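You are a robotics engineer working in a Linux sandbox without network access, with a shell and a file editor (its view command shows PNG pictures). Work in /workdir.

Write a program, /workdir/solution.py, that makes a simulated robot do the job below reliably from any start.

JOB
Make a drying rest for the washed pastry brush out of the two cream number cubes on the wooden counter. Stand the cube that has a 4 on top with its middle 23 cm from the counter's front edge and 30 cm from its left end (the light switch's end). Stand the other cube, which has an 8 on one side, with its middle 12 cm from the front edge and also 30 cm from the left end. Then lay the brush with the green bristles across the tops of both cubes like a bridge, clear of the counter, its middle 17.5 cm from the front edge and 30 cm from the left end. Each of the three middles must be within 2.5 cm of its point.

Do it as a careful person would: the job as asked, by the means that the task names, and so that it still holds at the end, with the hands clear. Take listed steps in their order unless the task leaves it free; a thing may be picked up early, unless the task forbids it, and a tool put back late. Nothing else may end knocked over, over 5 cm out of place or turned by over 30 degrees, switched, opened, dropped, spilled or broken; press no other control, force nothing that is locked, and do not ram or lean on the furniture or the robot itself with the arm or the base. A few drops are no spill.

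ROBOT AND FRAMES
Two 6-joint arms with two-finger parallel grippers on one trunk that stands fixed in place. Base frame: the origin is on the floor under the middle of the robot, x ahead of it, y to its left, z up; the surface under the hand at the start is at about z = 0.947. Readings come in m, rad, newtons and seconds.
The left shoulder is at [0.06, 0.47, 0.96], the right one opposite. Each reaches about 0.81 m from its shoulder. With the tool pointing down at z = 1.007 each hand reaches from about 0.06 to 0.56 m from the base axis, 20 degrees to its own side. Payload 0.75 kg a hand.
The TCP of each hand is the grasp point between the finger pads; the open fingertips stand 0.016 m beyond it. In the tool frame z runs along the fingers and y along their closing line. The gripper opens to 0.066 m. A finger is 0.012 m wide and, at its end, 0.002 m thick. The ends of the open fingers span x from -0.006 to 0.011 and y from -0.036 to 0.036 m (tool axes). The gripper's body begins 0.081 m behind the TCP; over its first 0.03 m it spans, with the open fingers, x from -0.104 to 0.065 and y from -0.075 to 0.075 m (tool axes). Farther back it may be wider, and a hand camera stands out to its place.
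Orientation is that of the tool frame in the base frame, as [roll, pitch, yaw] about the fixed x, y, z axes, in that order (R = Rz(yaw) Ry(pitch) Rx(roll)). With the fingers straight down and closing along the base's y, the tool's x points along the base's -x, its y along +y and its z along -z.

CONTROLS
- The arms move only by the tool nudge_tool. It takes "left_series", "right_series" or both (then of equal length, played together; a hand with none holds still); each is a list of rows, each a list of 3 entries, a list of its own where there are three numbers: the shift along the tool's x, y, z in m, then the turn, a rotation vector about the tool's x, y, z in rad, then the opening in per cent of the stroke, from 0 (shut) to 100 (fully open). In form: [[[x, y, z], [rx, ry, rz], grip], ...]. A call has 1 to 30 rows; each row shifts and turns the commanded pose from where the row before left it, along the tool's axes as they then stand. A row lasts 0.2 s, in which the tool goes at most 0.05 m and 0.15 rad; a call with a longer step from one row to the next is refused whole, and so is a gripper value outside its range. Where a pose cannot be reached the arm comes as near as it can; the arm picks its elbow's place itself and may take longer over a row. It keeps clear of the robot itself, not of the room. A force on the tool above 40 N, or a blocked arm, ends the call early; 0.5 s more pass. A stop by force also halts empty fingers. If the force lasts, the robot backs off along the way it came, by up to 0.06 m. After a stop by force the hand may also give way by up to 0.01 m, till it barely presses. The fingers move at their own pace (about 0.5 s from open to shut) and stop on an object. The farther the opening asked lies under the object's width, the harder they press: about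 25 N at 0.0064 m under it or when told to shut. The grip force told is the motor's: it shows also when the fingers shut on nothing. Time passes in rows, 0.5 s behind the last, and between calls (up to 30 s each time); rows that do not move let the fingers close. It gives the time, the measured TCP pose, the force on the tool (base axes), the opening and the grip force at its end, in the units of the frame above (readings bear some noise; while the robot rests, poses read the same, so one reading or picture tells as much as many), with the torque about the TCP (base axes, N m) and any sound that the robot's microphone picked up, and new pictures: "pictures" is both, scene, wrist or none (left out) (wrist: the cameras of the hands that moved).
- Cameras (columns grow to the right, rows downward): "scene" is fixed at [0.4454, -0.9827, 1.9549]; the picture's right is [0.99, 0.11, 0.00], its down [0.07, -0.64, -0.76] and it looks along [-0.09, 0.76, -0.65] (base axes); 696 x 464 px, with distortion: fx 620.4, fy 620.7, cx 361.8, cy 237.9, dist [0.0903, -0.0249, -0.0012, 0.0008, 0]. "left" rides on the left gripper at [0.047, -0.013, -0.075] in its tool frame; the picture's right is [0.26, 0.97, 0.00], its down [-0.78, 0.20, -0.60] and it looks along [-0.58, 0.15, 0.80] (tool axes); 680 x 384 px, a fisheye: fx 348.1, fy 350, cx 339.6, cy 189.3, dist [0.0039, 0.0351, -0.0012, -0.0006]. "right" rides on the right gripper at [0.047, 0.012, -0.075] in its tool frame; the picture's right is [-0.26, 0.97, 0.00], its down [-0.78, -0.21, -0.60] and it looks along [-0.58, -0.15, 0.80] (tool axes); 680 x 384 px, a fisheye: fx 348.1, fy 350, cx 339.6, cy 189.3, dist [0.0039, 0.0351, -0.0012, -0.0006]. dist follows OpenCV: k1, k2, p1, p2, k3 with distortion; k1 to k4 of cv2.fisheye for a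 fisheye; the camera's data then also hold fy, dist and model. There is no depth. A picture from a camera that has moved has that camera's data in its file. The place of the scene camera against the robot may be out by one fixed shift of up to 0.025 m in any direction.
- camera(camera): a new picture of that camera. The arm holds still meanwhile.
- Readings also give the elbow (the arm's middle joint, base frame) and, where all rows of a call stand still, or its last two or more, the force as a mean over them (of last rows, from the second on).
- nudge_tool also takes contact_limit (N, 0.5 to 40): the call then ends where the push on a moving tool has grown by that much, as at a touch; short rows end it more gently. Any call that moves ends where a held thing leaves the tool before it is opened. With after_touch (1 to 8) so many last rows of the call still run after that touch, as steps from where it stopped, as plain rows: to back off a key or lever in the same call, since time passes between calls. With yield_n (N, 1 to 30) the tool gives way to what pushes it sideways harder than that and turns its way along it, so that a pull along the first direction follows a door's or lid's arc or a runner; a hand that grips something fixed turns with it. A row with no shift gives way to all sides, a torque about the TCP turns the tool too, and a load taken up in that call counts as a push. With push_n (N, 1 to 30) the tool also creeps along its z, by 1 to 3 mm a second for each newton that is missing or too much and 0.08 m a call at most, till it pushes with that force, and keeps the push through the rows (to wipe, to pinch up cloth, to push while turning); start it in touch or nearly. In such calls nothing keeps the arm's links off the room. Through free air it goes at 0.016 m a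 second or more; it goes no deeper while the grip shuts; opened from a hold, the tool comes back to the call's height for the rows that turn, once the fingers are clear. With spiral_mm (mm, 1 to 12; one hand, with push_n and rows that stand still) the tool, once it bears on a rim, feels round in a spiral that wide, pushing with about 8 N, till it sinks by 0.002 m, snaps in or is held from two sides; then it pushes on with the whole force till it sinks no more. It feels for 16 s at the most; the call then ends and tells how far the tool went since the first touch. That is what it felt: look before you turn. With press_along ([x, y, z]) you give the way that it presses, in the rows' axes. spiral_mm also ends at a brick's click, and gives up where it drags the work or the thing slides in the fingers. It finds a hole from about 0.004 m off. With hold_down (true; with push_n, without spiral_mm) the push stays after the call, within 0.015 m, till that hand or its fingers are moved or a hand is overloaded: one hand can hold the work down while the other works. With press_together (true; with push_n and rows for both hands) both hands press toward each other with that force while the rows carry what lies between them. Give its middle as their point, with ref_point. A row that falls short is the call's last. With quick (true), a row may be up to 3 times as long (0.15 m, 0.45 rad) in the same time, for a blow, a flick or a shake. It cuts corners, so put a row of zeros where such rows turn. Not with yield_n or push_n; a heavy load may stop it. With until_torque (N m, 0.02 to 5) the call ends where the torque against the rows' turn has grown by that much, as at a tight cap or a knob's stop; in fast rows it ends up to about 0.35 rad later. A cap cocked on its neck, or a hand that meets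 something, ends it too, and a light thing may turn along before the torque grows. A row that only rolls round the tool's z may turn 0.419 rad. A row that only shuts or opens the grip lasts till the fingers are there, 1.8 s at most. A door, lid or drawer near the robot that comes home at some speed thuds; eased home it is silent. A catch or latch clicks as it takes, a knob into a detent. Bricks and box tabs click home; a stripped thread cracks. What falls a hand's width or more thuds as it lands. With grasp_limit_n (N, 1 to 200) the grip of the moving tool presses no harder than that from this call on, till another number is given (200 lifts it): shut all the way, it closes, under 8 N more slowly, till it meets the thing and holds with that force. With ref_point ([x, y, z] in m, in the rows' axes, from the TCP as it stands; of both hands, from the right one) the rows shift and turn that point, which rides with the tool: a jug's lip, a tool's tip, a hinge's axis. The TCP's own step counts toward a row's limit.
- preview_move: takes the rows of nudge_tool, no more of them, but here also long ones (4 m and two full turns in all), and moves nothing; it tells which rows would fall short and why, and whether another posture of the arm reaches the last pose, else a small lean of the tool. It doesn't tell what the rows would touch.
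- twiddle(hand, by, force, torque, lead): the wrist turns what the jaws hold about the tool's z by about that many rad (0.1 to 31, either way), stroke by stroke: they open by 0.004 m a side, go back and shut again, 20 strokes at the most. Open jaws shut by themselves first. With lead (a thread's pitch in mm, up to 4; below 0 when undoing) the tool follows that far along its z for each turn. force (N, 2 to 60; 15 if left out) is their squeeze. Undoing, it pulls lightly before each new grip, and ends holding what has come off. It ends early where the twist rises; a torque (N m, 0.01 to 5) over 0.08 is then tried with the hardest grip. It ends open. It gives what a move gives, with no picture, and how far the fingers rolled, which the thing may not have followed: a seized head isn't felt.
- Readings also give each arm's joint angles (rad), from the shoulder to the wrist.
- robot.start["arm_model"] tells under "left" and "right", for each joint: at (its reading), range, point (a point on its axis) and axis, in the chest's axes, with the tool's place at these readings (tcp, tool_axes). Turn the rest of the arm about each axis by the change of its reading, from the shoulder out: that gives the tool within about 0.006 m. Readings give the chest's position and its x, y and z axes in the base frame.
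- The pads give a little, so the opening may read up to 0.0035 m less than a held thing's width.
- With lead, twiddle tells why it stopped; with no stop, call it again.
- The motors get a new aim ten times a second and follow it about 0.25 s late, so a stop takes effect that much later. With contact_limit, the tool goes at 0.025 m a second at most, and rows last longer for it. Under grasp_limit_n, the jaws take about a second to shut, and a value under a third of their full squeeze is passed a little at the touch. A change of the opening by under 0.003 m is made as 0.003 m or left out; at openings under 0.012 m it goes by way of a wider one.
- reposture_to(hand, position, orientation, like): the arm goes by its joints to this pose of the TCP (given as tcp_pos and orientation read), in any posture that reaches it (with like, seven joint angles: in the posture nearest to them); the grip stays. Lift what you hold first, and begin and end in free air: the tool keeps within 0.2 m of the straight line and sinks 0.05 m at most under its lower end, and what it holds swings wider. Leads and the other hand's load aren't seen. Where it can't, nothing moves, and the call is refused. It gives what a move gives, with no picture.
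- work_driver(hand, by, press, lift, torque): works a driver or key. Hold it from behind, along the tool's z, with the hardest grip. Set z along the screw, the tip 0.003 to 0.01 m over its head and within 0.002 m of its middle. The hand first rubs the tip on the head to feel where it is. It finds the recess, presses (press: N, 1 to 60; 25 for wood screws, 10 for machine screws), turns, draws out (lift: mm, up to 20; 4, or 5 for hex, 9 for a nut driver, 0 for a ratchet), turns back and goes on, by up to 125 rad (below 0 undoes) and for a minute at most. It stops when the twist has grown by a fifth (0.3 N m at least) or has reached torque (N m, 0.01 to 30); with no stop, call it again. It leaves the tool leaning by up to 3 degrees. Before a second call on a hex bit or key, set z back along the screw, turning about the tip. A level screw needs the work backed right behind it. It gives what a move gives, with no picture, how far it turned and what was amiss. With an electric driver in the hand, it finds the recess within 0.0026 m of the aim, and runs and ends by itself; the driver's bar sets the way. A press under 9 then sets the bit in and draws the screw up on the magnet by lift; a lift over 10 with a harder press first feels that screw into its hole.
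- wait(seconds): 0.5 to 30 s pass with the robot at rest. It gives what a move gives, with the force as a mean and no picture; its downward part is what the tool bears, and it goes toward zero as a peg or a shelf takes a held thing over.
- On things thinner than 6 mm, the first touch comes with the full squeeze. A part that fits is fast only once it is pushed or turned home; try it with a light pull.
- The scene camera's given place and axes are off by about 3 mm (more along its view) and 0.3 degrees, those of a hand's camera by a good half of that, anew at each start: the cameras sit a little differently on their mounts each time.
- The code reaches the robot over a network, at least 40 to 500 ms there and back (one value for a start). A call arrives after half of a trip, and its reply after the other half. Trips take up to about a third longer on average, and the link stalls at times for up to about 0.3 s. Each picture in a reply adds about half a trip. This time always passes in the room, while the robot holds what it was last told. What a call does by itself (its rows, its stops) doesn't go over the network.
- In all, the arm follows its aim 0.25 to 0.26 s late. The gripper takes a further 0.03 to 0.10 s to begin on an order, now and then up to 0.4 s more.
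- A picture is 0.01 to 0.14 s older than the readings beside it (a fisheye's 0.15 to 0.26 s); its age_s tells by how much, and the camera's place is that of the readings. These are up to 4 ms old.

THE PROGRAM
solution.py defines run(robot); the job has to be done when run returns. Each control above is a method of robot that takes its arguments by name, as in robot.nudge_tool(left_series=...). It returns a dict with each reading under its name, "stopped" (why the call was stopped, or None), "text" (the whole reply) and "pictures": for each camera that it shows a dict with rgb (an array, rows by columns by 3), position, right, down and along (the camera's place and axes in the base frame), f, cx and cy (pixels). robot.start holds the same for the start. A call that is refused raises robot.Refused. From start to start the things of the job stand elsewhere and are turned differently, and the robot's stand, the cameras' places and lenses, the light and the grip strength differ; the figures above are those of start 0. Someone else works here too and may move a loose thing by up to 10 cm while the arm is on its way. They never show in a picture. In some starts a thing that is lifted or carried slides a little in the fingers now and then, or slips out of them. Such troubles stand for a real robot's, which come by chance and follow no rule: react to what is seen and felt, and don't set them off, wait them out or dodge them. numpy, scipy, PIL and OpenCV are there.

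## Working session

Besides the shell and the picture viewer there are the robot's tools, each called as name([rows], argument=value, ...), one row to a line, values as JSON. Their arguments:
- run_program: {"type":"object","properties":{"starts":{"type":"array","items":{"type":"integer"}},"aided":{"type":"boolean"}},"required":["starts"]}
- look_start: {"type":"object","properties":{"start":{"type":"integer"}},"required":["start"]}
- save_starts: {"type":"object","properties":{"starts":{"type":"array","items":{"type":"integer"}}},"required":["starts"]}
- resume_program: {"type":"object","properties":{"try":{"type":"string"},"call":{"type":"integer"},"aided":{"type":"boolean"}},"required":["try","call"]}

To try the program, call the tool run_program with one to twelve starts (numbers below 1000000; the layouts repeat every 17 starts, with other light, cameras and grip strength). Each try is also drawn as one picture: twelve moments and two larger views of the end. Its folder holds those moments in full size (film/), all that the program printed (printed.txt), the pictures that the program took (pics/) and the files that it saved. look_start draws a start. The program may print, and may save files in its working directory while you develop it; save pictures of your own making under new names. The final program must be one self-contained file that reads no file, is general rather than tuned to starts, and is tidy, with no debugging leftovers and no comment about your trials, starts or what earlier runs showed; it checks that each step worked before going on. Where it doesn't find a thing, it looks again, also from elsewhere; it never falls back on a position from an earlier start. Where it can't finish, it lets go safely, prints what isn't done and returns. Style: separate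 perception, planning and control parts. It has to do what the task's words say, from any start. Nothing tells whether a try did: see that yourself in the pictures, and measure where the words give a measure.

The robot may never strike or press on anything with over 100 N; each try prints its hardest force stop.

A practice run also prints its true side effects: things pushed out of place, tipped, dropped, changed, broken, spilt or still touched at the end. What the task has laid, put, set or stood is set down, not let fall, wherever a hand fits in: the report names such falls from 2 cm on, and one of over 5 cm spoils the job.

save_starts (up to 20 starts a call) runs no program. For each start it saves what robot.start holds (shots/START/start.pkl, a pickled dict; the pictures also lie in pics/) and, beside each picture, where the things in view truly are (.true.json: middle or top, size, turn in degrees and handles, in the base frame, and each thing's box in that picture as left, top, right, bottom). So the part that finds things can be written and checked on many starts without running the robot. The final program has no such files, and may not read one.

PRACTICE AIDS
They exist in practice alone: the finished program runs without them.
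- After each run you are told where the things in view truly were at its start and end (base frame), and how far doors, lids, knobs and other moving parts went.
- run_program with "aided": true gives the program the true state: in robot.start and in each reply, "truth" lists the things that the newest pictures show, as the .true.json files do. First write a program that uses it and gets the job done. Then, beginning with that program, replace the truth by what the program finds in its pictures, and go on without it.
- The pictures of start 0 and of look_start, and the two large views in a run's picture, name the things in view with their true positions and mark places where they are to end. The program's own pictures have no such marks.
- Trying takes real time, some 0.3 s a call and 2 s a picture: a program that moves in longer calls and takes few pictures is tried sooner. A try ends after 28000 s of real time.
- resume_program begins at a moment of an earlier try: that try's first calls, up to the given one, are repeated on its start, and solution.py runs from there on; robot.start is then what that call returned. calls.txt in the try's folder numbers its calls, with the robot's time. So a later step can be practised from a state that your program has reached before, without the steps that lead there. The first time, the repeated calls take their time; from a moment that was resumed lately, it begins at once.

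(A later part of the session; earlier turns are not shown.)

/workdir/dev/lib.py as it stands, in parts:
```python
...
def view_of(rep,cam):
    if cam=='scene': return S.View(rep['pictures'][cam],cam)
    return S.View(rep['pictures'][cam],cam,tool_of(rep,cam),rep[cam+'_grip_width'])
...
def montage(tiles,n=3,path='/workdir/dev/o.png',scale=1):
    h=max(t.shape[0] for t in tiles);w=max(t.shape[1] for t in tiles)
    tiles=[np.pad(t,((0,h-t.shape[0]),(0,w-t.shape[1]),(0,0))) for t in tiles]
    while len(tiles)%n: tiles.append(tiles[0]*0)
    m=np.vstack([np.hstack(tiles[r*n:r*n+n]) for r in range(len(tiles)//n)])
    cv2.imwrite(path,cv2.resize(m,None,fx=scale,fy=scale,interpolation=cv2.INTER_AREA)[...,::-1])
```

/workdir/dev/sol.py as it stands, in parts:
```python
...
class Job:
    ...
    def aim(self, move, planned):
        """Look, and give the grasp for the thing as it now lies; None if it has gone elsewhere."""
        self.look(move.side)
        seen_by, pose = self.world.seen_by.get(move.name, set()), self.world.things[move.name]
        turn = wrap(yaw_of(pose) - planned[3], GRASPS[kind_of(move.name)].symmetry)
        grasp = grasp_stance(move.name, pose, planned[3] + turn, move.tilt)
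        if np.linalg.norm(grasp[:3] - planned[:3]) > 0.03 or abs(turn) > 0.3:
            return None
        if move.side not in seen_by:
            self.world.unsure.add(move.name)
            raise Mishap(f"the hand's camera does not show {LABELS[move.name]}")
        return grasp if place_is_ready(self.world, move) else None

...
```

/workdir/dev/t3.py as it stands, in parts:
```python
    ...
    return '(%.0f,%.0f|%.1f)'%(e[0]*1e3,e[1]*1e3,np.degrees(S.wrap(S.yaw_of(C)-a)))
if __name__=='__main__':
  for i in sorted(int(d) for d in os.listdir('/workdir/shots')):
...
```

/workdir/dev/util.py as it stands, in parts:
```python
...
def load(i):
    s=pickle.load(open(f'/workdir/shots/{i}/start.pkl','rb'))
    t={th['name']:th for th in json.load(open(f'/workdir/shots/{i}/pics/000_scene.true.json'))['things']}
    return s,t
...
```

```bash
cd /workdir && cat > dev/fails.py <<'E'
from lib import *
import re
def rec(run): return pickle.load(open(f'/workdir/runs/{run}/rec.pkl','rb'))
def look_at(R,k):
    """views of the look that ended with call k"""
    w=R[k-2][2]; return [view_of({**w,**R[j][2]},R[j][1]['camera']) for j in (k-1,k)]
def failed_looks(run):
    out=[];last=None
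    for l in open(f'/workdir/runs/{run}/log.txt'):
        m=re.match(r'  LOOK #(\d+)',l)
        if m: last=int(m.group(1))
        if 'mishap in transfer' in l and 'camera does not' in l: out.append(last)
    return out
if __name__=='__main__':
    tiles=[]
    for run in sys.argv[1:]:
        R=rec(run); k=failed_looks(run)[0]; v=look_at(R,k)[1]; im=v.rgb.astype(np.uint8)
        cs,_=cv2.findContours(np.uint8(np.isnan(v.cream)),cv2.RETR_LIST,cv2.CHAIN_APPROX_NONE); cv2.drawContours(im,cs,-1,(255,0,255),1)
        cv2.putText(im,f'{run} #{k}',(5,15),0,.5,(0,255,255),1); tiles.append(im)
    montage(tiles,2,scale=.8)
E
rm -f dev/o.png; python dev/fails.py 008_start3 008_start5 008_start0 008_start7 008_start9 008_start4 && ls -la dev/o.png
```

```text
-rw-r--r-- 1 agent agent 1472937 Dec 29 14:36 dev/o.png
```

View /workdir/dev/o.png

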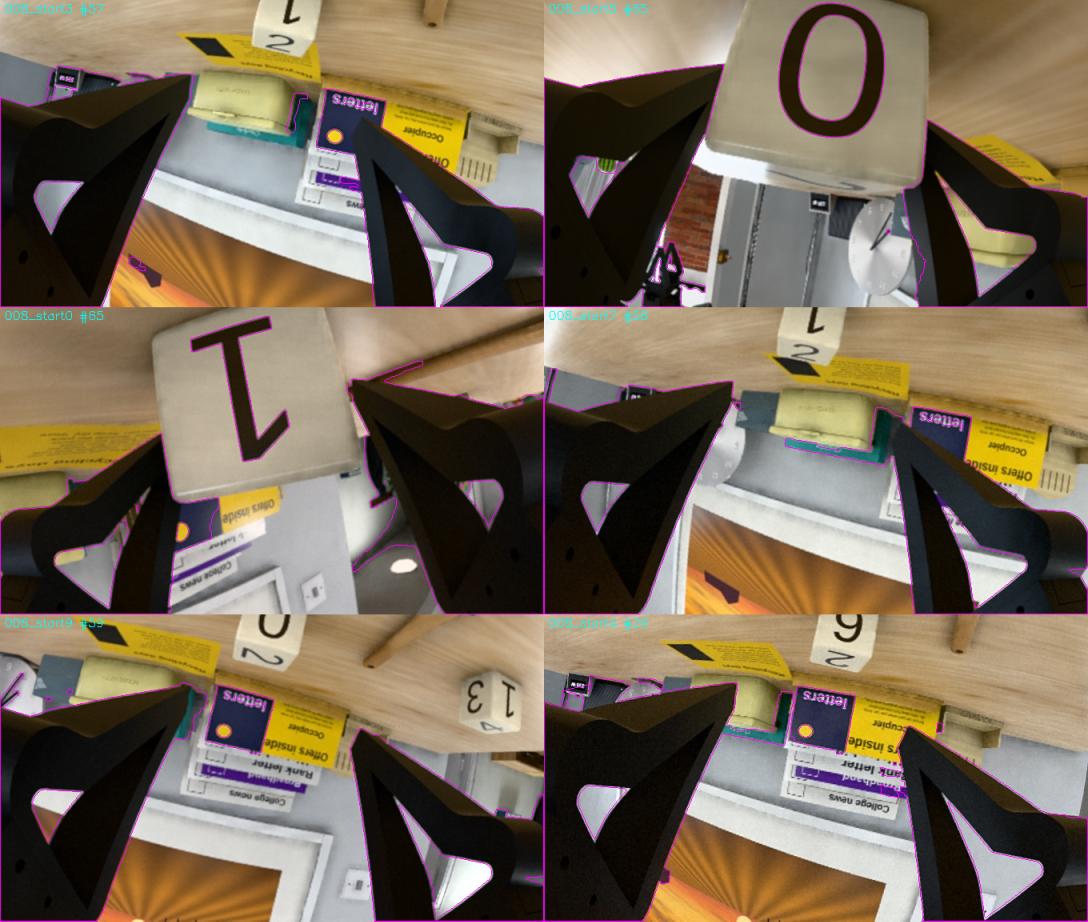

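```bash
cd /workdir && wc -l src/* && cat src/a_head.py src/b_percept.py
```

```text
  108 src/a_head.py
  427 src/b_percept.py
   96 src/c_counter.py
   98 src/d_survey.py
   97 src/e_world.py
  313 src/f_plan.py
  338 src/g_control.py
   51 src/z_debug.py
 1528 total
"""Build a drying rest from two number cubes and lay the pastry brush across it.

Perception finds the counter's corner, the cubes and the brush by fitting their outlines, and
learns the errors of the cameras and arms from the same pictures. Planning chooses an arm, a
grasp and, where one arm cannot do the whole way, a stop on the counter. Control carries out one
move at a time and looks again after each.
"""
import itertools
from contextlib import suppress
from dataclasses import dataclass, replace

import cv2
import numpy as np
from scipy.linalg import block_diag
from scipy.spatial.transform import Rotation

# ======================================================================================
# The job, the things and the hand (metres, radians)
# ======================================================================================

COUNTER_Z = 0.947
FREE_DEPTH = 0.47       # letters and tins stand farther back than this from the front edge
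GOALS = {"four": (0.23, 0.30), "eight": (0.12, 0.30), "brush": (0.175, 0.30)}  # front, left
TOLERANCE = 0.025
LABELS = {"four": "the cube with the 4 on top", "eight": "the cube with the 8 on a side",
          "brush": "the brush"}
CUBES = ("four", "eight")

CUBE_SIZE = 0.05
BRUSH_HALF = np.array([0.103, 0.018, 0.0055])   # the brush's x runs from bristles to handle
BRUSH_NECK = -0.047                             # where the green head meets the handle
HANDLE_PROFILE = ([-0.047, -0.025, 0.0, 0.02, 0.094], [0.0125, 0.010, 0.0083, 0.008, 0.0085])

SIDES = ("left", "right")
SHOULDERS = {"left": np.array([0.06, 0.47, 0.96]), "right": np.array([0.06, -0.47, 0.96])}
FULL_OPENING = 0.066
FINGERTIP = 0.016
# Cross-sections of a finger in the tool frame: z, least x, greatest x, thickness.
FINGER_SECTIONS = [(FINGERTIP, -0.006, 0.011, 0.003), (-0.045, -0.030, 0.022, 0.030),
                   (-0.081, -0.045, 0.030, 0.042)]
UP = np.array([0.0, 0.0, 1.0])


# ======================================================================================
# Geometry: poses are 4 x 4 matrices
# ======================================================================================

def make_pose(rotation, position):
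    pose = np.eye(4)
    pose[:3, :3], pose[:3, 3] = rotation, position
    return pose


def rotation_of(vector):
    return cv2.Rodrigues(np.asarray(vector, float))[0]


def vector_of(rotation):
    return Rotation.from_matrix(rotation).as_rotvec()


def flat_pose(x, y, z, yaw):
    return make_pose(rotation_of(yaw * UP), (x, y, z))


def yaw_of(pose):
    return np.arctan2(pose[1, 0], pose[0, 0])


def transform(pose, points):
    return np.asarray(points) @ pose[:3, :3].T + pose[:3, 3]


def to_local(pose, points):
    return (np.asarray(points) - pose[:3, 3]) @ pose[:3, :3]


def displaced(pose, shift=(0.0, 0.0, 0.0), turn=(0.0, 0.0, 0.0)):
    """The pose shifted, and turned about its own origin, along the base axes."""
    return make_pose(rotation_of(turn) @ pose[:3, :3], pose[:3, 3] + shift)


def flat_distance(a, b):
    return float(np.linalg.norm(a[:2, 3] - b[:2, 3]))


def wrap(angle, period=2 * np.pi):
    return (angle + period / 2) % period - period / 2


def unit(vectors):
    return vectors / (np.linalg.norm(vectors, axis=-1, keepdims=True) + 1e-12)


def grid(*axes):
    return np.stack(np.meshgrid(*axes, indexing="ij"), axis=-1)


def bearing(side, point):
    return np.arctan2(point[1] - SHOULDERS[side][1], point[0] - SHOULDERS[side][0])


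def finger_corners(side, opening):
    """The corners of one finger (side -1 or 1) in the tool frame, section by section."""
    return np.array([[(x, side * (opening / 2 + out), z) for x in (low, high) for out in (0, thick)]
                     for z, low, high, thick in FINGER_SECTIONS])


# ======================================================================================
# Perception: pictures
# ======================================================================================

def grown(mask, pixels):
    return cv2.dilate(np.uint8(mask), np.ones((2 * pixels + 1,) * 2)) > 0


class View:
    """One picture with its camera model and the colour channels that the fits use."""

    def __init__(self, picture, camera, tool=None, opening=FULL_OPENING):
        self.camera, self.tool, self.lens = camera, tool, picture
        axes = np.array([picture["right"], picture["down"], picture["along"]], float).T
        self.read_pose = make_pose(Rotation.from_matrix(axes).as_matrix(), picture["position"])
        self.pose = self.read_pose
        self.mount = None if tool is None else np.linalg.inv(tool) @ self.read_pose
        self.rgb = picture["rgb"].astype(np.float32)
        self.fingers = self._finger_mask(opening)
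        self._make_channels()

    @property
    def eye(self):
        return self.pose[:3, 3]

    def project(self, points, pose=None):
        local = to_local(self.pose if pose is None else pose, points)
        x, y, z = local[..., 0], local[..., 1], local[..., 2]
        k = self.lens["dist"]
        radius = np.hypot(x, y) + 1e-12
        angle = np.arctan2(radius, z)
        if self.lens["model"] == "fisheye":
            t = angle * angle
            scale = angle * (1 + t * (k[0] + t * (k[1] + t * (k[2] + t * k[3])))) / radius
            u, v = x * scale, y * scale
        else:
            scale = np.tan(np.minimum(angle, 0.95)) / radius
            a, b = x * scale, y * scale
            t = a * a + b * b
            gain = 1 + t * (k[0] + t * (k[1] + t * k[4]))
            u = a * gain + 2 * k[2] * a * b + k[3] * (t + 2 * a * a)
            v = b * gain + k[2] * (t + 2 * b * b) + 2 * k[3] * a * b
        return np.stack([u * self.lens["f"] + self.lens["cx"],
                         v * self.lens["fy"] + self.lens["cy"]], axis=-1)

    def pixels_per_metre(self, point):
        return self.lens["f"] / np.linalg.norm(point - self.eye)

    def on_level(self, point, z):
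        """Where the line of sight through the point meets the height z."""
        return self.eye + (point - self.eye) * (z - self.eye[2]) / (point[2] - self.eye[2])

    @staticmethod
    def sample(channel, pixels):
        """The channel at these pixels; NaN outside the picture."""
        flat = np.asarray(pixels, np.float32).reshape(-1, 2)
        padded = np.resize(flat, (-(-len(flat) // 1024), 1024, 2))
        values = cv2.remap(channel, padded, None, cv2.INTER_LINEAR,
                           borderMode=cv2.BORDER_CONSTANT, borderValue=np.nan)
        return values.ravel()[:len(flat)].reshape(np.shape(pixels)[:-1])

    def at(self, channel, points):
        return self.sample(channel, self.project(points))

    def shows(self, point):
        return bool(np.isfinite(self.at(self.light, point)))

    def _finger_mask(self, opening):
        mask = np.zeros(self.rgb.shape[:2], np.uint8)
        if self.tool is not None:
            for side in (-1, 1):
                tip, middle, _ = finger_corners(side, opening)
                pixels = self.project(transform(self.tool, np.linspace(tip, middle, 12)))
                for slab in zip(pixels, pixels[1:]):
                    cv2.fillConvexPoly(mask, cv2.convexHull(np.int32(np.vstack(slab))), 1)
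        return grown(mask, 10)

    def _make_channels(self):
        """Colour ratios against the wood in view, which undoes brightness and colour cast."""
        smooth = cv2.GaussianBlur(self.rgb, (0, 0), 0.7) + 4
        red, green, blue = cv2.split(smooth)
        woody = (blue < 0.9 * red) & (blue > 0.4 * red) & (red > 70) & (green < red)
        balanced = smooth / np.median(smooth[woody if woody.sum() > 500 else red > 0], axis=0)
        red, green, blue = cv2.split(np.float32(np.log(balanced)))
        leaf = cv2.GaussianBlur(np.minimum(green - red - 0.2, green - blue + 0.1), (0, 0), 1.0)
        self.light = self.rgb.max(axis=2)
        self.is_green = (leaf > 0.08) & (green > -1.6)
        self.is_dark = (red < -0.9) & ~self.is_green
        solid = grown(self.is_dark & ~self._specks(self.is_dark), 2)
        near_green = grown(self.is_green, 3)

        def masked(channel, hidden):
            return np.where(hidden, np.nan, channel).astype(np.float32)

        self.cream = masked(green - 0.8 * red - 0.2 * blue, solid | near_green)
        self.orange = masked(1.6 * red - blue, solid | near_green)
        self.green = masked(np.clip(balanced[..., 1] - balanced[..., 0], 0, 0.3), solid & ~near_green)
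        # The counter's grain and glare hardly change this mix; the floor's wood lies below it.
        self.tint = cv2.GaussianBlur(green - 0.7 * red - 0.3 * blue, (0, 0), 1.5)
        self.is_wood = (np.abs(self.tint) < 0.07) & (np.abs(blue - red) < 0.35) & (red > -0.6)
        self.wood = masked(self.is_wood, solid)

    def _specks(self, dark):
        """The dark parts that are small enough to be a digit or the handle's hole."""
        _, labels, stats, _ = cv2.connectedComponentsWithStats(np.uint8(dark))
        largest = 250 if self.tool is None else 3000
        return (stats[:, cv2.CC_STAT_AREA] < largest)[labels] & ~self.fingers


# ======================================================================================
# Perception: outlines of the cubes and the brush
# ======================================================================================

@dataclass
class Outline:
    """Points on a thing's outline in its own frame, with the channel that drops across it."""
    points: np.ndarray
    tangents: np.ndarray
    outward: np.ndarray
    channel: str
    least_step: float


def cube_outlines(eye):
    """The cube's edges that part a face turned to the eye from one turned away."""
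    half, rounding, axes = CUBE_SIZE / 2, 0.0006, np.eye(3)
    parts = []
    for along, (i, j) in enumerate([(1, 2), (0, 2), (0, 1)]):
        for si, sj in itertools.product((-1, 1), repeat=2):
            if (si * eye[i] > half) != (sj * eye[j] > half):
                corner = si * axes[i] + sj * axes[j]
                parts += [(corner * (half - rounding) + t * axes[along], axes[along], corner)
                          for t in np.linspace(-0.019, 0.019, 9)]
    return [Outline(*map(np.array, zip(*parts)), "cream", 0.012)]


def brush_outlines(eye):
    """The rims of head and handle: the lower rim of a wall turned to the eye, else the upper."""
    def rim(stations, top, channel, least_step):
        parts = []
        for x, y, nx, ny in stations:
            facing = (eye[0] - x) * nx + (eye[1] - y) * ny > 0
            z = -BRUSH_HALF[2] + 0.001 if facing else top
            parts.append(((x, y, z), (-ny, nx, 0.0), (nx, ny, -1.0 if facing else 1.0)))
        return Outline(*map(np.array, zip(*parts)), channel, least_step)

    length, width, height = BRUSH_HALF
    head = [(x, s * width, 0, s) for x in np.linspace(-0.097, -0.053, 7) for s in (-1, 1)]
    head += [(x, y, n, 0) for x, n in ((-length, -1), (BRUSH_NECK, 1))
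             for y in np.linspace(-0.012, 0.012, 6)]
    handle = [(x, s * np.interp(x, *HANDLE_PROFILE), 0, s)
              for x in np.linspace(-0.035, 0.094, 16) for s in (-1, 1)]
    handle += [(0.094 + 0.009 * np.cos(a), 0.009 * np.sin(a), np.cos(a), np.sin(a))
               for a in np.linspace(-0.8, 0.8, 5)]
    return [rim(head, height - 0.001, "green", 0.08), rim(handle, 0.003, "orange", 0.09)]


OUTLINES = {"cube": cube_outlines, "brush": brush_outlines}
HALF_SIZES = {"cube": np.full(3, CUBE_SIZE / 2), "brush": BRUSH_HALF}


@dataclass
class Edges:
    """Model points, the pixels where their edges were found, and the edges' normals there."""
    points: np.ndarray
    pixels: np.ndarray
    normals: np.ndarray

    def errors(self, view, pose, camera_pose=None):
        predicted = view.project(transform(pose, self.points), camera_pose)
        return ((predicted - self.pixels) * self.normals).sum(axis=1)

    def subset(self, keep):
        return Edges(self.points[keep], self.pixels[keep], self.normals[keep])


@dataclass
class Sighting:
    """A thing as fitted in one view."""
    kind: str
    view: View
    pose: np.ndarray
    edges: Edges
    visible: float          # the share of the outline that nothing hides
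    support: float          # the share of the visible outline that lies on an edge
    level: float = 0.0      # how high over the counter it rests
    fourness: float = 0.0   # above zero for a 4 on top, below for a 2

    @property
    def resting_pose(self):
        z = COUNTER_Z + self.level + HALF_SIZES[self.kind][2]
        return flat_pose(*self.pose[:2, 3], z, yaw_of(self.pose))

    @property
    def range(self):
        return np.linalg.norm(self.pose[:3, 3] - self.view.eye)

    @property
    def noise(self):
        """The error of one edge in pixels, raised because neighbouring edges err together."""
        return (0.6 + 0.0008 * self.view.lens["f"] / self.range) * np.sqrt(len(self.edges.points) / 8)


def project_outline(view, pose, outline):
    points = transform(pose, outline.points)
    pixels = view.project(points)
    along = unit(view.project(points + outline.tangents @ pose[:3, :3].T * 1e-3) - pixels)
    normals = along[:, ::-1] * (1, -1)
    outward = view.project(points + outline.outward @ pose[:3, :3].T * 1e-3) - pixels
    return pixels, normals * np.sign((normals * outward).sum(axis=1, keepdims=True))


def find_edges(view, kind, pose, reach):
    """Seek each outline point's edge within reach pixels. Also gives the number not hidden."""
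    found, visible, total = [], 0, 0
    offsets = np.arange(-reach - 1.5, reach + 1.6, 0.5)
    for outline in OUTLINES[kind](to_local(pose, view.eye)):
        pixels, normals = project_outline(view, pose, outline)
        lines = pixels[:, None] + offsets[:, None] * normals[:, None]
        profile = np.mean([view.sample(getattr(view, outline.channel),
                                       lines + s * normals[:, None, ::-1] * (1, -1))
                           for s in (-1, 0, 1)], axis=0)
        drop = profile[:, :-6] - profile[:, 6:]
        centres = offsets[3:-3]
        filled = np.nan_to_num(drop, nan=-1.0)
        best = (filled * (1 - 0.4 * (centres / reach) ** 2)).argmax(axis=1)
        height = filled[np.arange(len(best)), best]
        weights = np.clip(filled - 0.6 * height[:, None], 0, None)
        weights *= np.abs(centres - centres[best, None]) <= 1.5
        place = (weights * centres).sum(axis=1) / (weights.sum(axis=1) + 1e-9)
        seen = np.isfinite(drop[:, np.abs(centres) <= 1]).all(axis=1)
        good = seen & (height > outline.least_step)
        found.append((outline.points[good], (pixels + place[:, None] * normals)[good], normals[good]))
        visible, total = visible + seen.sum(), total + len(seen)
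    return Edges(*map(np.concatenate, zip(*found))), visible, total


def fit_outline(view, kind, pose, slack=0.008):
    """Pull a thing's pose onto its edges. Its height and lean give way as the camera may err."""
    distance = np.linalg.norm(pose[:3, 3] - view.eye)
    lift, lean = (0.004 + 0.03 * distance, 0.05) if view.tool is not None else (0.001, 0.01)
    stiffness = 1 / np.array([0.05, 0.05, lift, lean, lean, 1.0]) ** 2
    first = max(3.0, slack * view.pixels_per_metre(pose[:3, 3]))
    change = np.zeros(6)

    def moved(by):
        return displaced(pose, by[:3], by[3:])

    for reach in np.geomspace(first, 2.5, 5).round():
        edges, visible, total = find_edges(view, kind, moved(change), reach)
        if len(edges.points) < 12:
            return None
        for _ in range(3):
            errors = edges.errors(view, moved(change))
            slopes = np.array([edges.errors(view, moved(change + step)) - errors
                               for step in 1e-5 * np.eye(6)]).T / 1e-5
            weights = 1 / (1 + (errors / (0.3 * reach)) ** 2)
            change -= np.linalg.solve(slopes.T * weights @ slopes + np.diag(stiffness),
                                      slopes.T @ (weights * errors) + stiffness * change)
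    fitted = moved(change)
    close = np.abs(edges.errors(view, fitted)) < 1.0 + 0.0005 * view.pixels_per_metre(fitted[:3, 3])
    return Sighting(kind, view, fitted, edges.subset(close), visible / total, close.sum() / visible)


def best_match(view, kind, poses, spread):
    """Of these poses, each also slid across the line of sight, the one with the sharpest outline."""
    best_score, best_pose = -np.inf, None
    slides = grid(*[np.linspace(-spread, spread, 9)] * 2).reshape(-1, 2)
    for pose in poses:
        centre = pose[:3, 3]
        across = unit(np.cross(centre - view.eye, view.pose[:3, 1]))
        shifts = slides @ np.array([across, unit(np.cross(centre - view.eye, across))])
        moves = (view.project(centre + shifts) - view.project(centre))[:, None]
        gap = max(1.5, 0.003 * view.pixels_per_metre(centre))
        score = 0
        for outline in OUTLINES[kind](to_local(pose, view.eye)):
            pixels, normals = project_outline(view, pose, outline)
            channel = getattr(view, outline.channel)
            drop = (view.sample(channel, pixels + moves - gap * normals)
                    - view.sample(channel, pixels + moves + gap * normals))
            score = score + np.nansum(np.clip(drop / outline.least_step, -1, 3), axis=1)
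        if score.max() > best_score:
            place = view.on_level(centre + shifts[score.argmax()], centre[2])
            best_score, best_pose = score.max(), make_pose(pose[:3, :3], place)
    return best_pose


# ======================================================================================
# Perception: finding the cubes and the brush
# ======================================================================================

FACE_PIXELS = 40
DIGIT_STROKES = {   # centre lines on a face one unit wide, y upward
    4: [[(0.09, -0.28), (0.09, 0.27), (-0.19, -0.12), (0.21, -0.12)]],
    2: [[(-0.16, 0.17), (-0.10, 0.25), (0.0, 0.27), (0.11, 0.24), (0.15, 0.14), (0.10, 0.02),
         (-0.10, -0.15), (-0.17, -0.26), (0.19, -0.26)]],
}


def digit_template(digit):
    canvas = np.zeros((FACE_PIXELS * 4,) * 2, np.uint8)
    strokes = [np.int32((np.array(s) * (1, -1) + 0.5) * len(canvas)) for s in DIGIT_STROKES[digit]]
    cv2.polylines(canvas, strokes, False, 255, 10)
    small = cv2.resize(np.float32(canvas), (FACE_PIXELS,) * 2, interpolation=cv2.INTER_AREA)
    return cv2.GaussianBlur(small, (0, 0), 1.2)[6:-6, 6:-6]


def face_ink(view, pose, normal):
    """How much darker than its paint each spot of a face is, as seen from outside the cube."""
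    right = np.roll(np.abs(normal), 1)
    ticks = (np.arange(FACE_PIXELS) + 0.5) / FACE_PIXELS - 0.5
    points = (grid(ticks, ticks) @ np.array([np.cross(right, normal), right]) + normal / 2) * CUBE_SIZE
    light = view.at(view.light, transform(pose, points))
    if np.isfinite(light).mean() < 0.7:
        return np.zeros_like(light)
    return np.nan_to_num(np.clip(1 - light / np.nanpercentile(light, 70), 0, 1))


def has_digit(view, pose):
    facing = to_local(pose, view.eye) @ np.vstack([np.eye(3), -np.eye(3)]).T
    faces = np.vstack([np.eye(3), -np.eye(3)])[facing > 0.6 * facing.max()]
    return any(0.05 < (face_ink(view, pose, normal)[7:-7, 7:-7] > 0.3).mean() < 0.6 for normal in faces)


def read_top(view, pose):
    """Above zero where the top face shows a 4, below zero for a 2, zero where it is unclear."""
    ink = cv2.GaussianBlur(face_ink(view, pose, UP), (0, 0), 0.8)[3:-3, 3:-3]
    match = {digit: max(cv2.matchTemplate(ink, np.rot90(digit_template(digit), k).copy(),
                                          cv2.TM_CCOEFF_NORMED).max() for k in range(4))
             for digit in DIGIT_STROKES}
    return float(match[4] - match[2]) if max(match.values()) > 0.55 else 0.0


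def search_area(z, step):
    """The places at this height that either arm could reach."""
    return grid(np.arange(-0.1, 0.9, step), np.arange(-1.2, 1.2, step), [z])[:, :, 0]


def peaks(score, places, least, spacing, count):
    score, places, found = np.nan_to_num(score, nan=-1.0).ravel(), places.reshape(-1, 3), []
    while len(found) < count and score.max() > least:
        found.append(places[score.argmax()])
        score[np.linalg.norm(places - found[-1], axis=1) < spacing] = -1
    return found


def disc_points(view, centres, radii):
    """Rings round each centre, square to the line of sight."""
    sight = unit(centres - view.eye)
    across = unit(np.cross(sight, view.pose[:3, 1]))
    angles = np.linspace(0, 2 * np.pi, 12, endpoint=False)[:, None]
    ring = np.cos(angles) * across[:, None] + np.sin(angles) * np.cross(sight, across)[:, None]
    return np.concatenate([centres[:, None] + radius * ring for radius in radii], axis=1)


def wood_around(view, places):
    """The share of wood in a ring just outside a cube at each of these places."""
    ring = view.at(view.wood, disc_points(view, places, (0.052, 0.065)))
    return np.nansum(ring, axis=1) / np.maximum(np.isfinite(ring).sum(axis=1), 10)


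def cube_candidates(view):
    places = search_area(COUNTER_Z + CUBE_SIZE / 2, 0.007).reshape(-1, 3)
    sight = places - view.eye
    steep = np.linalg.norm(sight[:, :2], axis=1) < -3.5 * sight[:, 2]
    places = places[steep & np.isfinite(view.at(view.light, places))]
    places = places[wood_around(view, places) > 0.7]
    inside = view.at(view.cream, disc_points(view, places, (0.012, 0.022)))
    around = view.at(view.cream, disc_points(view, places, (0.049,)))
    inner, outer = np.isfinite(inside).sum(axis=1), np.isfinite(around).sum(axis=1)
    ground = np.sort(around, axis=1)[np.arange(len(places)), outer * 6 // 10]
    rise = inside - ground[:, None]
    rise = np.where(rise > 0.12, 0, np.clip(rise, -0.02, 0.04))
    return peaks(np.where(outer >= 4, np.nansum(rise, axis=1) / np.maximum(inner, 18), -1),
                 places, 0.008, 0.035, 12)


def fit_cube(view, place, yaws):
    poses = [flat_pose(*place, yaw) for yaw in yaws]
    cube = fit_outline(view, "cube", best_match(view, "cube", poses, 0.016))
    if cube is None or cube.visible < 0.4 or cube.support < 0.65 or not has_digit(view, cube.pose):
        return None
    cube.fourness = read_top(view, cube.pose)
    return cube


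def find_cubes(view, expected):
    """The cubes anywhere in view. Less proof is asked where one is expected."""
    found = []
    for place in cube_candidates(view):
        cube = fit_cube(view, place, np.arange(9) * np.pi / 18)
        if cube and (cube.fourness and cube.support > 0.7 or min(cube.support, cube.visible) > 0.88):
            found.append(cube)
    for pose in expected:
        if view.shows(pose[:3, 3]):
            cube = fit_cube(view, pose[:3, 3], yaw_of(pose) + np.radians([-8, 0, 8]))
            if cube and cube.support > 0.78:
                found.append(cube)
    found.sort(key=lambda cube: -len(cube.edges.points))
    return [cube for i, cube in enumerate(found)
            if all(flat_distance(cube.pose, other.pose) > 0.045 for other in found[:i])]


def fit_brush(view, level, poses):
    brush = fit_outline(view, "brush", best_match(view, "brush", poses, 0.016))
    if brush is None or brush.visible < 0.35 or brush.support < 0.6:
        return None
    brush.level = level
    on_handle = (brush.edges.points[:, 0] > BRUSH_NECK + 0.005).sum()
    return brush if on_handle >= 12 and abs(brush.pose[2, 3] - brush.resting_pose[2, 3]) < 0.022 else None


def find_brush(view, level, expected):
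    """The brush lying this high over the counter: by its green head, or where it is expected."""
    z = COUNTER_Z + level + BRUSH_HALF[2]
    places = search_area(z, 0.004)
    green = np.nan_to_num(view.at(np.float32(view.is_green), places))
    score = cv2.blur(green, (9, 9)) - 1.5 * cv2.blur(green, (31, 31))
    found = [fit_brush(view, level, [flat_pose(*head, yaw) @ flat_pose(0.075, 0, 0, 0)
                                     for yaw in np.arange(90) * np.pi / 45])
             for head in peaks(score, places, 0.2, 0.06, 3)]
    if expected is not None and abs(expected[2, 3] - z) < 0.02 and view.shows(expected[:3, 3]):
        found.append(fit_brush(view, level, [displaced(expected, turn=turn * UP)
                                             for turn in np.radians([-6, -3, 0, 3, 6])]))
    return max(filter(None, found), key=lambda brush: len(brush.edges.points), default=None)
```

```bash
cd /workdir && cat src/c_counter.py src/d_survey.py
```

```text
# ======================================================================================
# Perception: the counter. Its frame stands at the front left corner, x toward the wall.
# ======================================================================================

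FRONT_EDGE, LEFT_END = 0, 1     # each is also the axis of the counter's frame that crosses it


def counter_evidence(view, anchors):
    """Per pixel: 1 on wood like that at the anchors, less than 0 elsewhere, NaN on the fingers."""
    tints = view.at(np.where(view.is_wood, view.tint, np.float32(np.nan)), anchors)
    if np.isfinite(tints).sum() < 10:
        return np.full_like(view.tint, np.nan)
    evidence = np.clip((view.tint - np.nanmedian(tints) + 0.014) / 0.007, -1, 1)
    evidence[~view.is_wood] = -0.6
    evidence[view.is_dark] = -0.2   # an arm may hide the counter
    evidence[view.fingers] = np.nan
    return evidence


def best_corner(evidences, centre, yaws):
    """The corner whose quadrant takes in most counter, judged in the arms' reach round the centre."""
    best_score, best_pose = -np.inf, None
    for yaw in yaws:
        frame = flat_pose(0, 0, COUNTER_Z, yaw)
        lefts = to_local(frame, centre)[1] + np.arange(-0.6, 0.6, 0.005)
        cells = transform(frame, grid(np.arange(1.0, 0.1, -0.005), lefts, [0])[:, :, 0])
        total = sum(np.nan_to_num(view.at(evidence, cells)) for view, evidence in evidences)
        total *= np.linalg.norm(cells - centre, axis=-1) < 0.6
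        total *= np.min([np.linalg.norm(cells - at, axis=-1) for at in SHOULDERS.values()], axis=0) < 0.65
        total = total.cumsum(axis=0).cumsum(axis=1)
        if total.max() > best_score:
            best_score = total.max()
            best_pose = flat_pose(*cells.reshape(-1, 3)[total.argmax()], yaw)
    return best_pose


def guess_counter(views, poses):
    """A first idea of the counter from the wood round the things that stand on it."""
    ring = 0.06 * np.array([(np.cos(a), np.sin(a), 0) for a in np.arange(24) * np.pi / 12])
    anchors = np.vstack([ring + (*pose[:2, 3], COUNTER_Z) for pose in poses])
    evidences = [(view, counter_evidence(view, anchors)) for view in views]
    return best_corner(evidences, anchors.mean(axis=0), np.radians(np.arange(-66, 67, 3)))


@dataclass
class Border:
    """A stretch of the front edge or the left end: lines of sight in the camera's frame."""
    axis: int
    view: View
    rays: np.ndarray

    @property
    def noise(self):
        distance = np.median(np.linalg.norm(self.rays, axis=1))
        return (0.0015 + 1.5 * distance / self.view.lens["f"]) * np.sqrt(len(self.rays) / 3)

    def errors(self, counter, camera_pose):
        eye, rays = camera_pose[:3, 3], self.rays @ camera_pose[:3, :3].T
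        return to_local(counter, eye + rays * (COUNTER_Z - eye[2]) / rays[:, 2:])[:, self.axis]


def trace_border(view, evidence, corner, axis):
    inward, along = (corner[:3, 0], -corner[:3, 1])[::1 if axis == FRONT_EDGE else -1]
    stations = np.arange(0.015, 0.6 if axis == FRONT_EDGE else 0.42, 0.008)
    offsets = np.arange(0.03, -0.03, -0.001)
    points = corner[:3, 3] + grid(stations, offsets) @ np.array([along, inward])
    profile = view.at(evidence, points)
    cuts = np.clip(np.nan_to_num(profile - 0.3).cumsum(axis=1).argmax(axis=1), 9, len(offsets) - 11)
    rows = np.arange(len(cuts))
    inside = profile[rows[:, None], cuts[:, None] - np.arange(2, 10)].mean(axis=1)
    outside = profile[rows[:, None], cuts[:, None] + np.arange(3, 11)].mean(axis=1)
    near, far = points[rows, cuts - 6], points[rows, cuts + 7]
    sharp = ((view.at(view.tint, near) - view.at(view.tint, far) > 0.01)
             | (np.abs(np.log((view.at(view.light, near) + 4) / (view.at(view.light, far) + 4))) > 0.15))
    good = sharp & (inside > 0.7) & (outside < (-0.1 if axis == FRONT_EDGE else -0.35))
    lines = offsets[cuts] - np.linspace(-0.12, 0.12, 25)[:, None] * stations
    agree = (np.abs(lines[:, :, None] - lines[:, None, :]) < 0.003) & good
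    straight = agree.reshape(-1, len(stations))[agree.sum(axis=2).argmax()]
    if straight.sum() < (8 if view.tool is not None else 16):
        return None
    return Border(axis, view, to_local(view.pose, points[rows, cuts][straight]))


def find_borders(view, counter):
    """The counter's edges, each only if seen from above the top, where no side face misleads."""
    anchors = transform(counter, grid(np.arange(0.04, 0.3, 0.02), np.arange(-0.6, -0.04, 0.02), [0]))
    evidence = counter_evidence(view, anchors)
    corner = counter
    if view.tool is not None:
        corner = best_corner([(view, evidence)], transform(counter, (0.12, -0.12, 0)),
                             yaw_of(counter) + np.radians(np.arange(-30, 31, 2.5)))
    over_top = to_local(corner, view.eye)[:2] * (1, -1) > -0.02
    traced = [trace_border(view, evidence, corner, axis) for axis in np.flatnonzero(over_top)]
    return list(filter(None, traced))


# ======================================================================================
# Perception: where the cameras, the hands and the counter truly are
# ======================================================================================

class Survey:
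    """A Kalman filter over the steady errors of scene camera and arms, and the counter's corner.

    The scene camera has a shift and a turn. An arm has a shift and a turn that swing with it round
    its shoulder, and a turn fixed in the tool. Each picture adds a small error of its own.
    """
    PARTS = {"scene": slice(0, 6), "left": slice(6, 15), "right": slice(15, 24)}
    CORNER = slice(24, 27)
    SPREAD = np.r_[np.repeat([0.014, 0.006], 3), np.tile(np.repeat([0.005, 0.04, 0.04], 3), 2),
                   0.2, 0.3, 0.3]
    PICTURE_SPREAD = {"scene": np.repeat([0.0015, 0.001], 3), "left": np.repeat([0.0025, 0.01], 3),
                      "right": np.repeat([0.0025, 0.01], 3)}

    def __init__(self):
        self.state = np.zeros(len(self.SPREAD))
        self.information = np.diag(self.SPREAD ** -2.0)
        self.newest = {camera: np.zeros(6) for camera in self.PARTS}

    @property
    def counter(self):
        return self._counter(self.state)

    @counter.setter
    def counter(self, pose):
        self.state[self.CORNER] = *pose[:2, 3], yaw_of(pose)

    def _counter(self, state):
        x, y, yaw = state[self.CORNER]
        return flat_pose(x, y, COUNTER_Z, yaw)

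    def _tool(self, side, read, state, own):
        shift, arm_turn, tool_turn = state[self.PARTS[side]].reshape(3, 3)
        swing = rotation_of(bearing(side, read[:3, 3]) * UP)
        return displaced(read, swing @ shift + own[:3],
                         swing @ arm_turn + read[:3, :3] @ tool_turn + own[3:])

    def _camera(self, view, state, own):
        if view.tool is None:
            return displaced(view.read_pose, *(state[self.PARTS["scene"]] + own).reshape(2, 3))
        return self._tool(view.camera, view.tool, state, own) @ view.mount

    def camera_pose(self, view):
        return self._camera(view, self.state, self.newest[view.camera])

    def true_tool(self, side, read):
        return self._tool(side, read, self.state, self.newest[side])

    def read_tool(self, side, true):
        """What the arm has to read for its tool to be truly there."""
        read = true
        for _ in range(3):
            read = read @ np.linalg.inv(self.true_tool(side, read)) @ true
        return read

    def update(self, views, sightings, borders):
        """Learn from pictures of one moment. Gives the pose of each thing that they show."""
        size, names = len(self.state), list(sightings)
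        guesses = [sightings[name][0].resting_pose for name in names]

        def unpack(values):
            state, own, moves = np.split(values, [size, size + 6 * len(views)])
            own = {view.camera: error for view, error in zip(views, own.reshape(-1, 6))}
            poses = {name: displaced(guess, (*move[:2], 0), move[2] * UP)
                     for name, guess, move in zip(names, guesses, moves.reshape(-1, 3))}
            return state, own, poses

        def residuals(values):
            state, own, poses = unpack(values)
            cameras = {view.camera: self._camera(view, state, own[view.camera]) for view in views}
            return ([s.edges.errors(s.view, poses[name], cameras[s.view.camera]) / s.noise
                     for name in names for s in sightings[name]]
                    + [b.errors(self._counter(state), cameras[b.view.camera]) / b.noise
                       for b in borders])

        spread = np.concatenate([self.PICTURE_SPREAD[view.camera] for view in views]
                                + [np.tile([0.1, 0.1, 1.0], len(names))])
        prior = block_diag(self.information, np.diag(spread ** -2.0))
        start = np.r_[self.state, np.zeros(len(spread))]
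        values, normal = start.copy(), prior
        for step in range(5 if names or borders else 0):
            parts = residuals(values)
            errors = np.concatenate(parts)
            weights = np.concatenate([np.full(len(part), 1 / (1 + (step > 0) * part @ part / 9))
                                      for part in parts])
            slopes = np.array([np.concatenate(residuals(values + nudge)) - errors
                               for nudge in 1e-6 * np.eye(len(values))]) / 1e-6
            normal = prior + slopes * weights @ slopes.T
            values -= np.linalg.solve(normal, slopes @ (weights * errors) + prior @ (values - start))
        self.state, own, poses = unpack(values)
        self.information = np.linalg.inv(np.linalg.inv(normal)[:size, :size])
        self.newest.update(own)
        return poses
```

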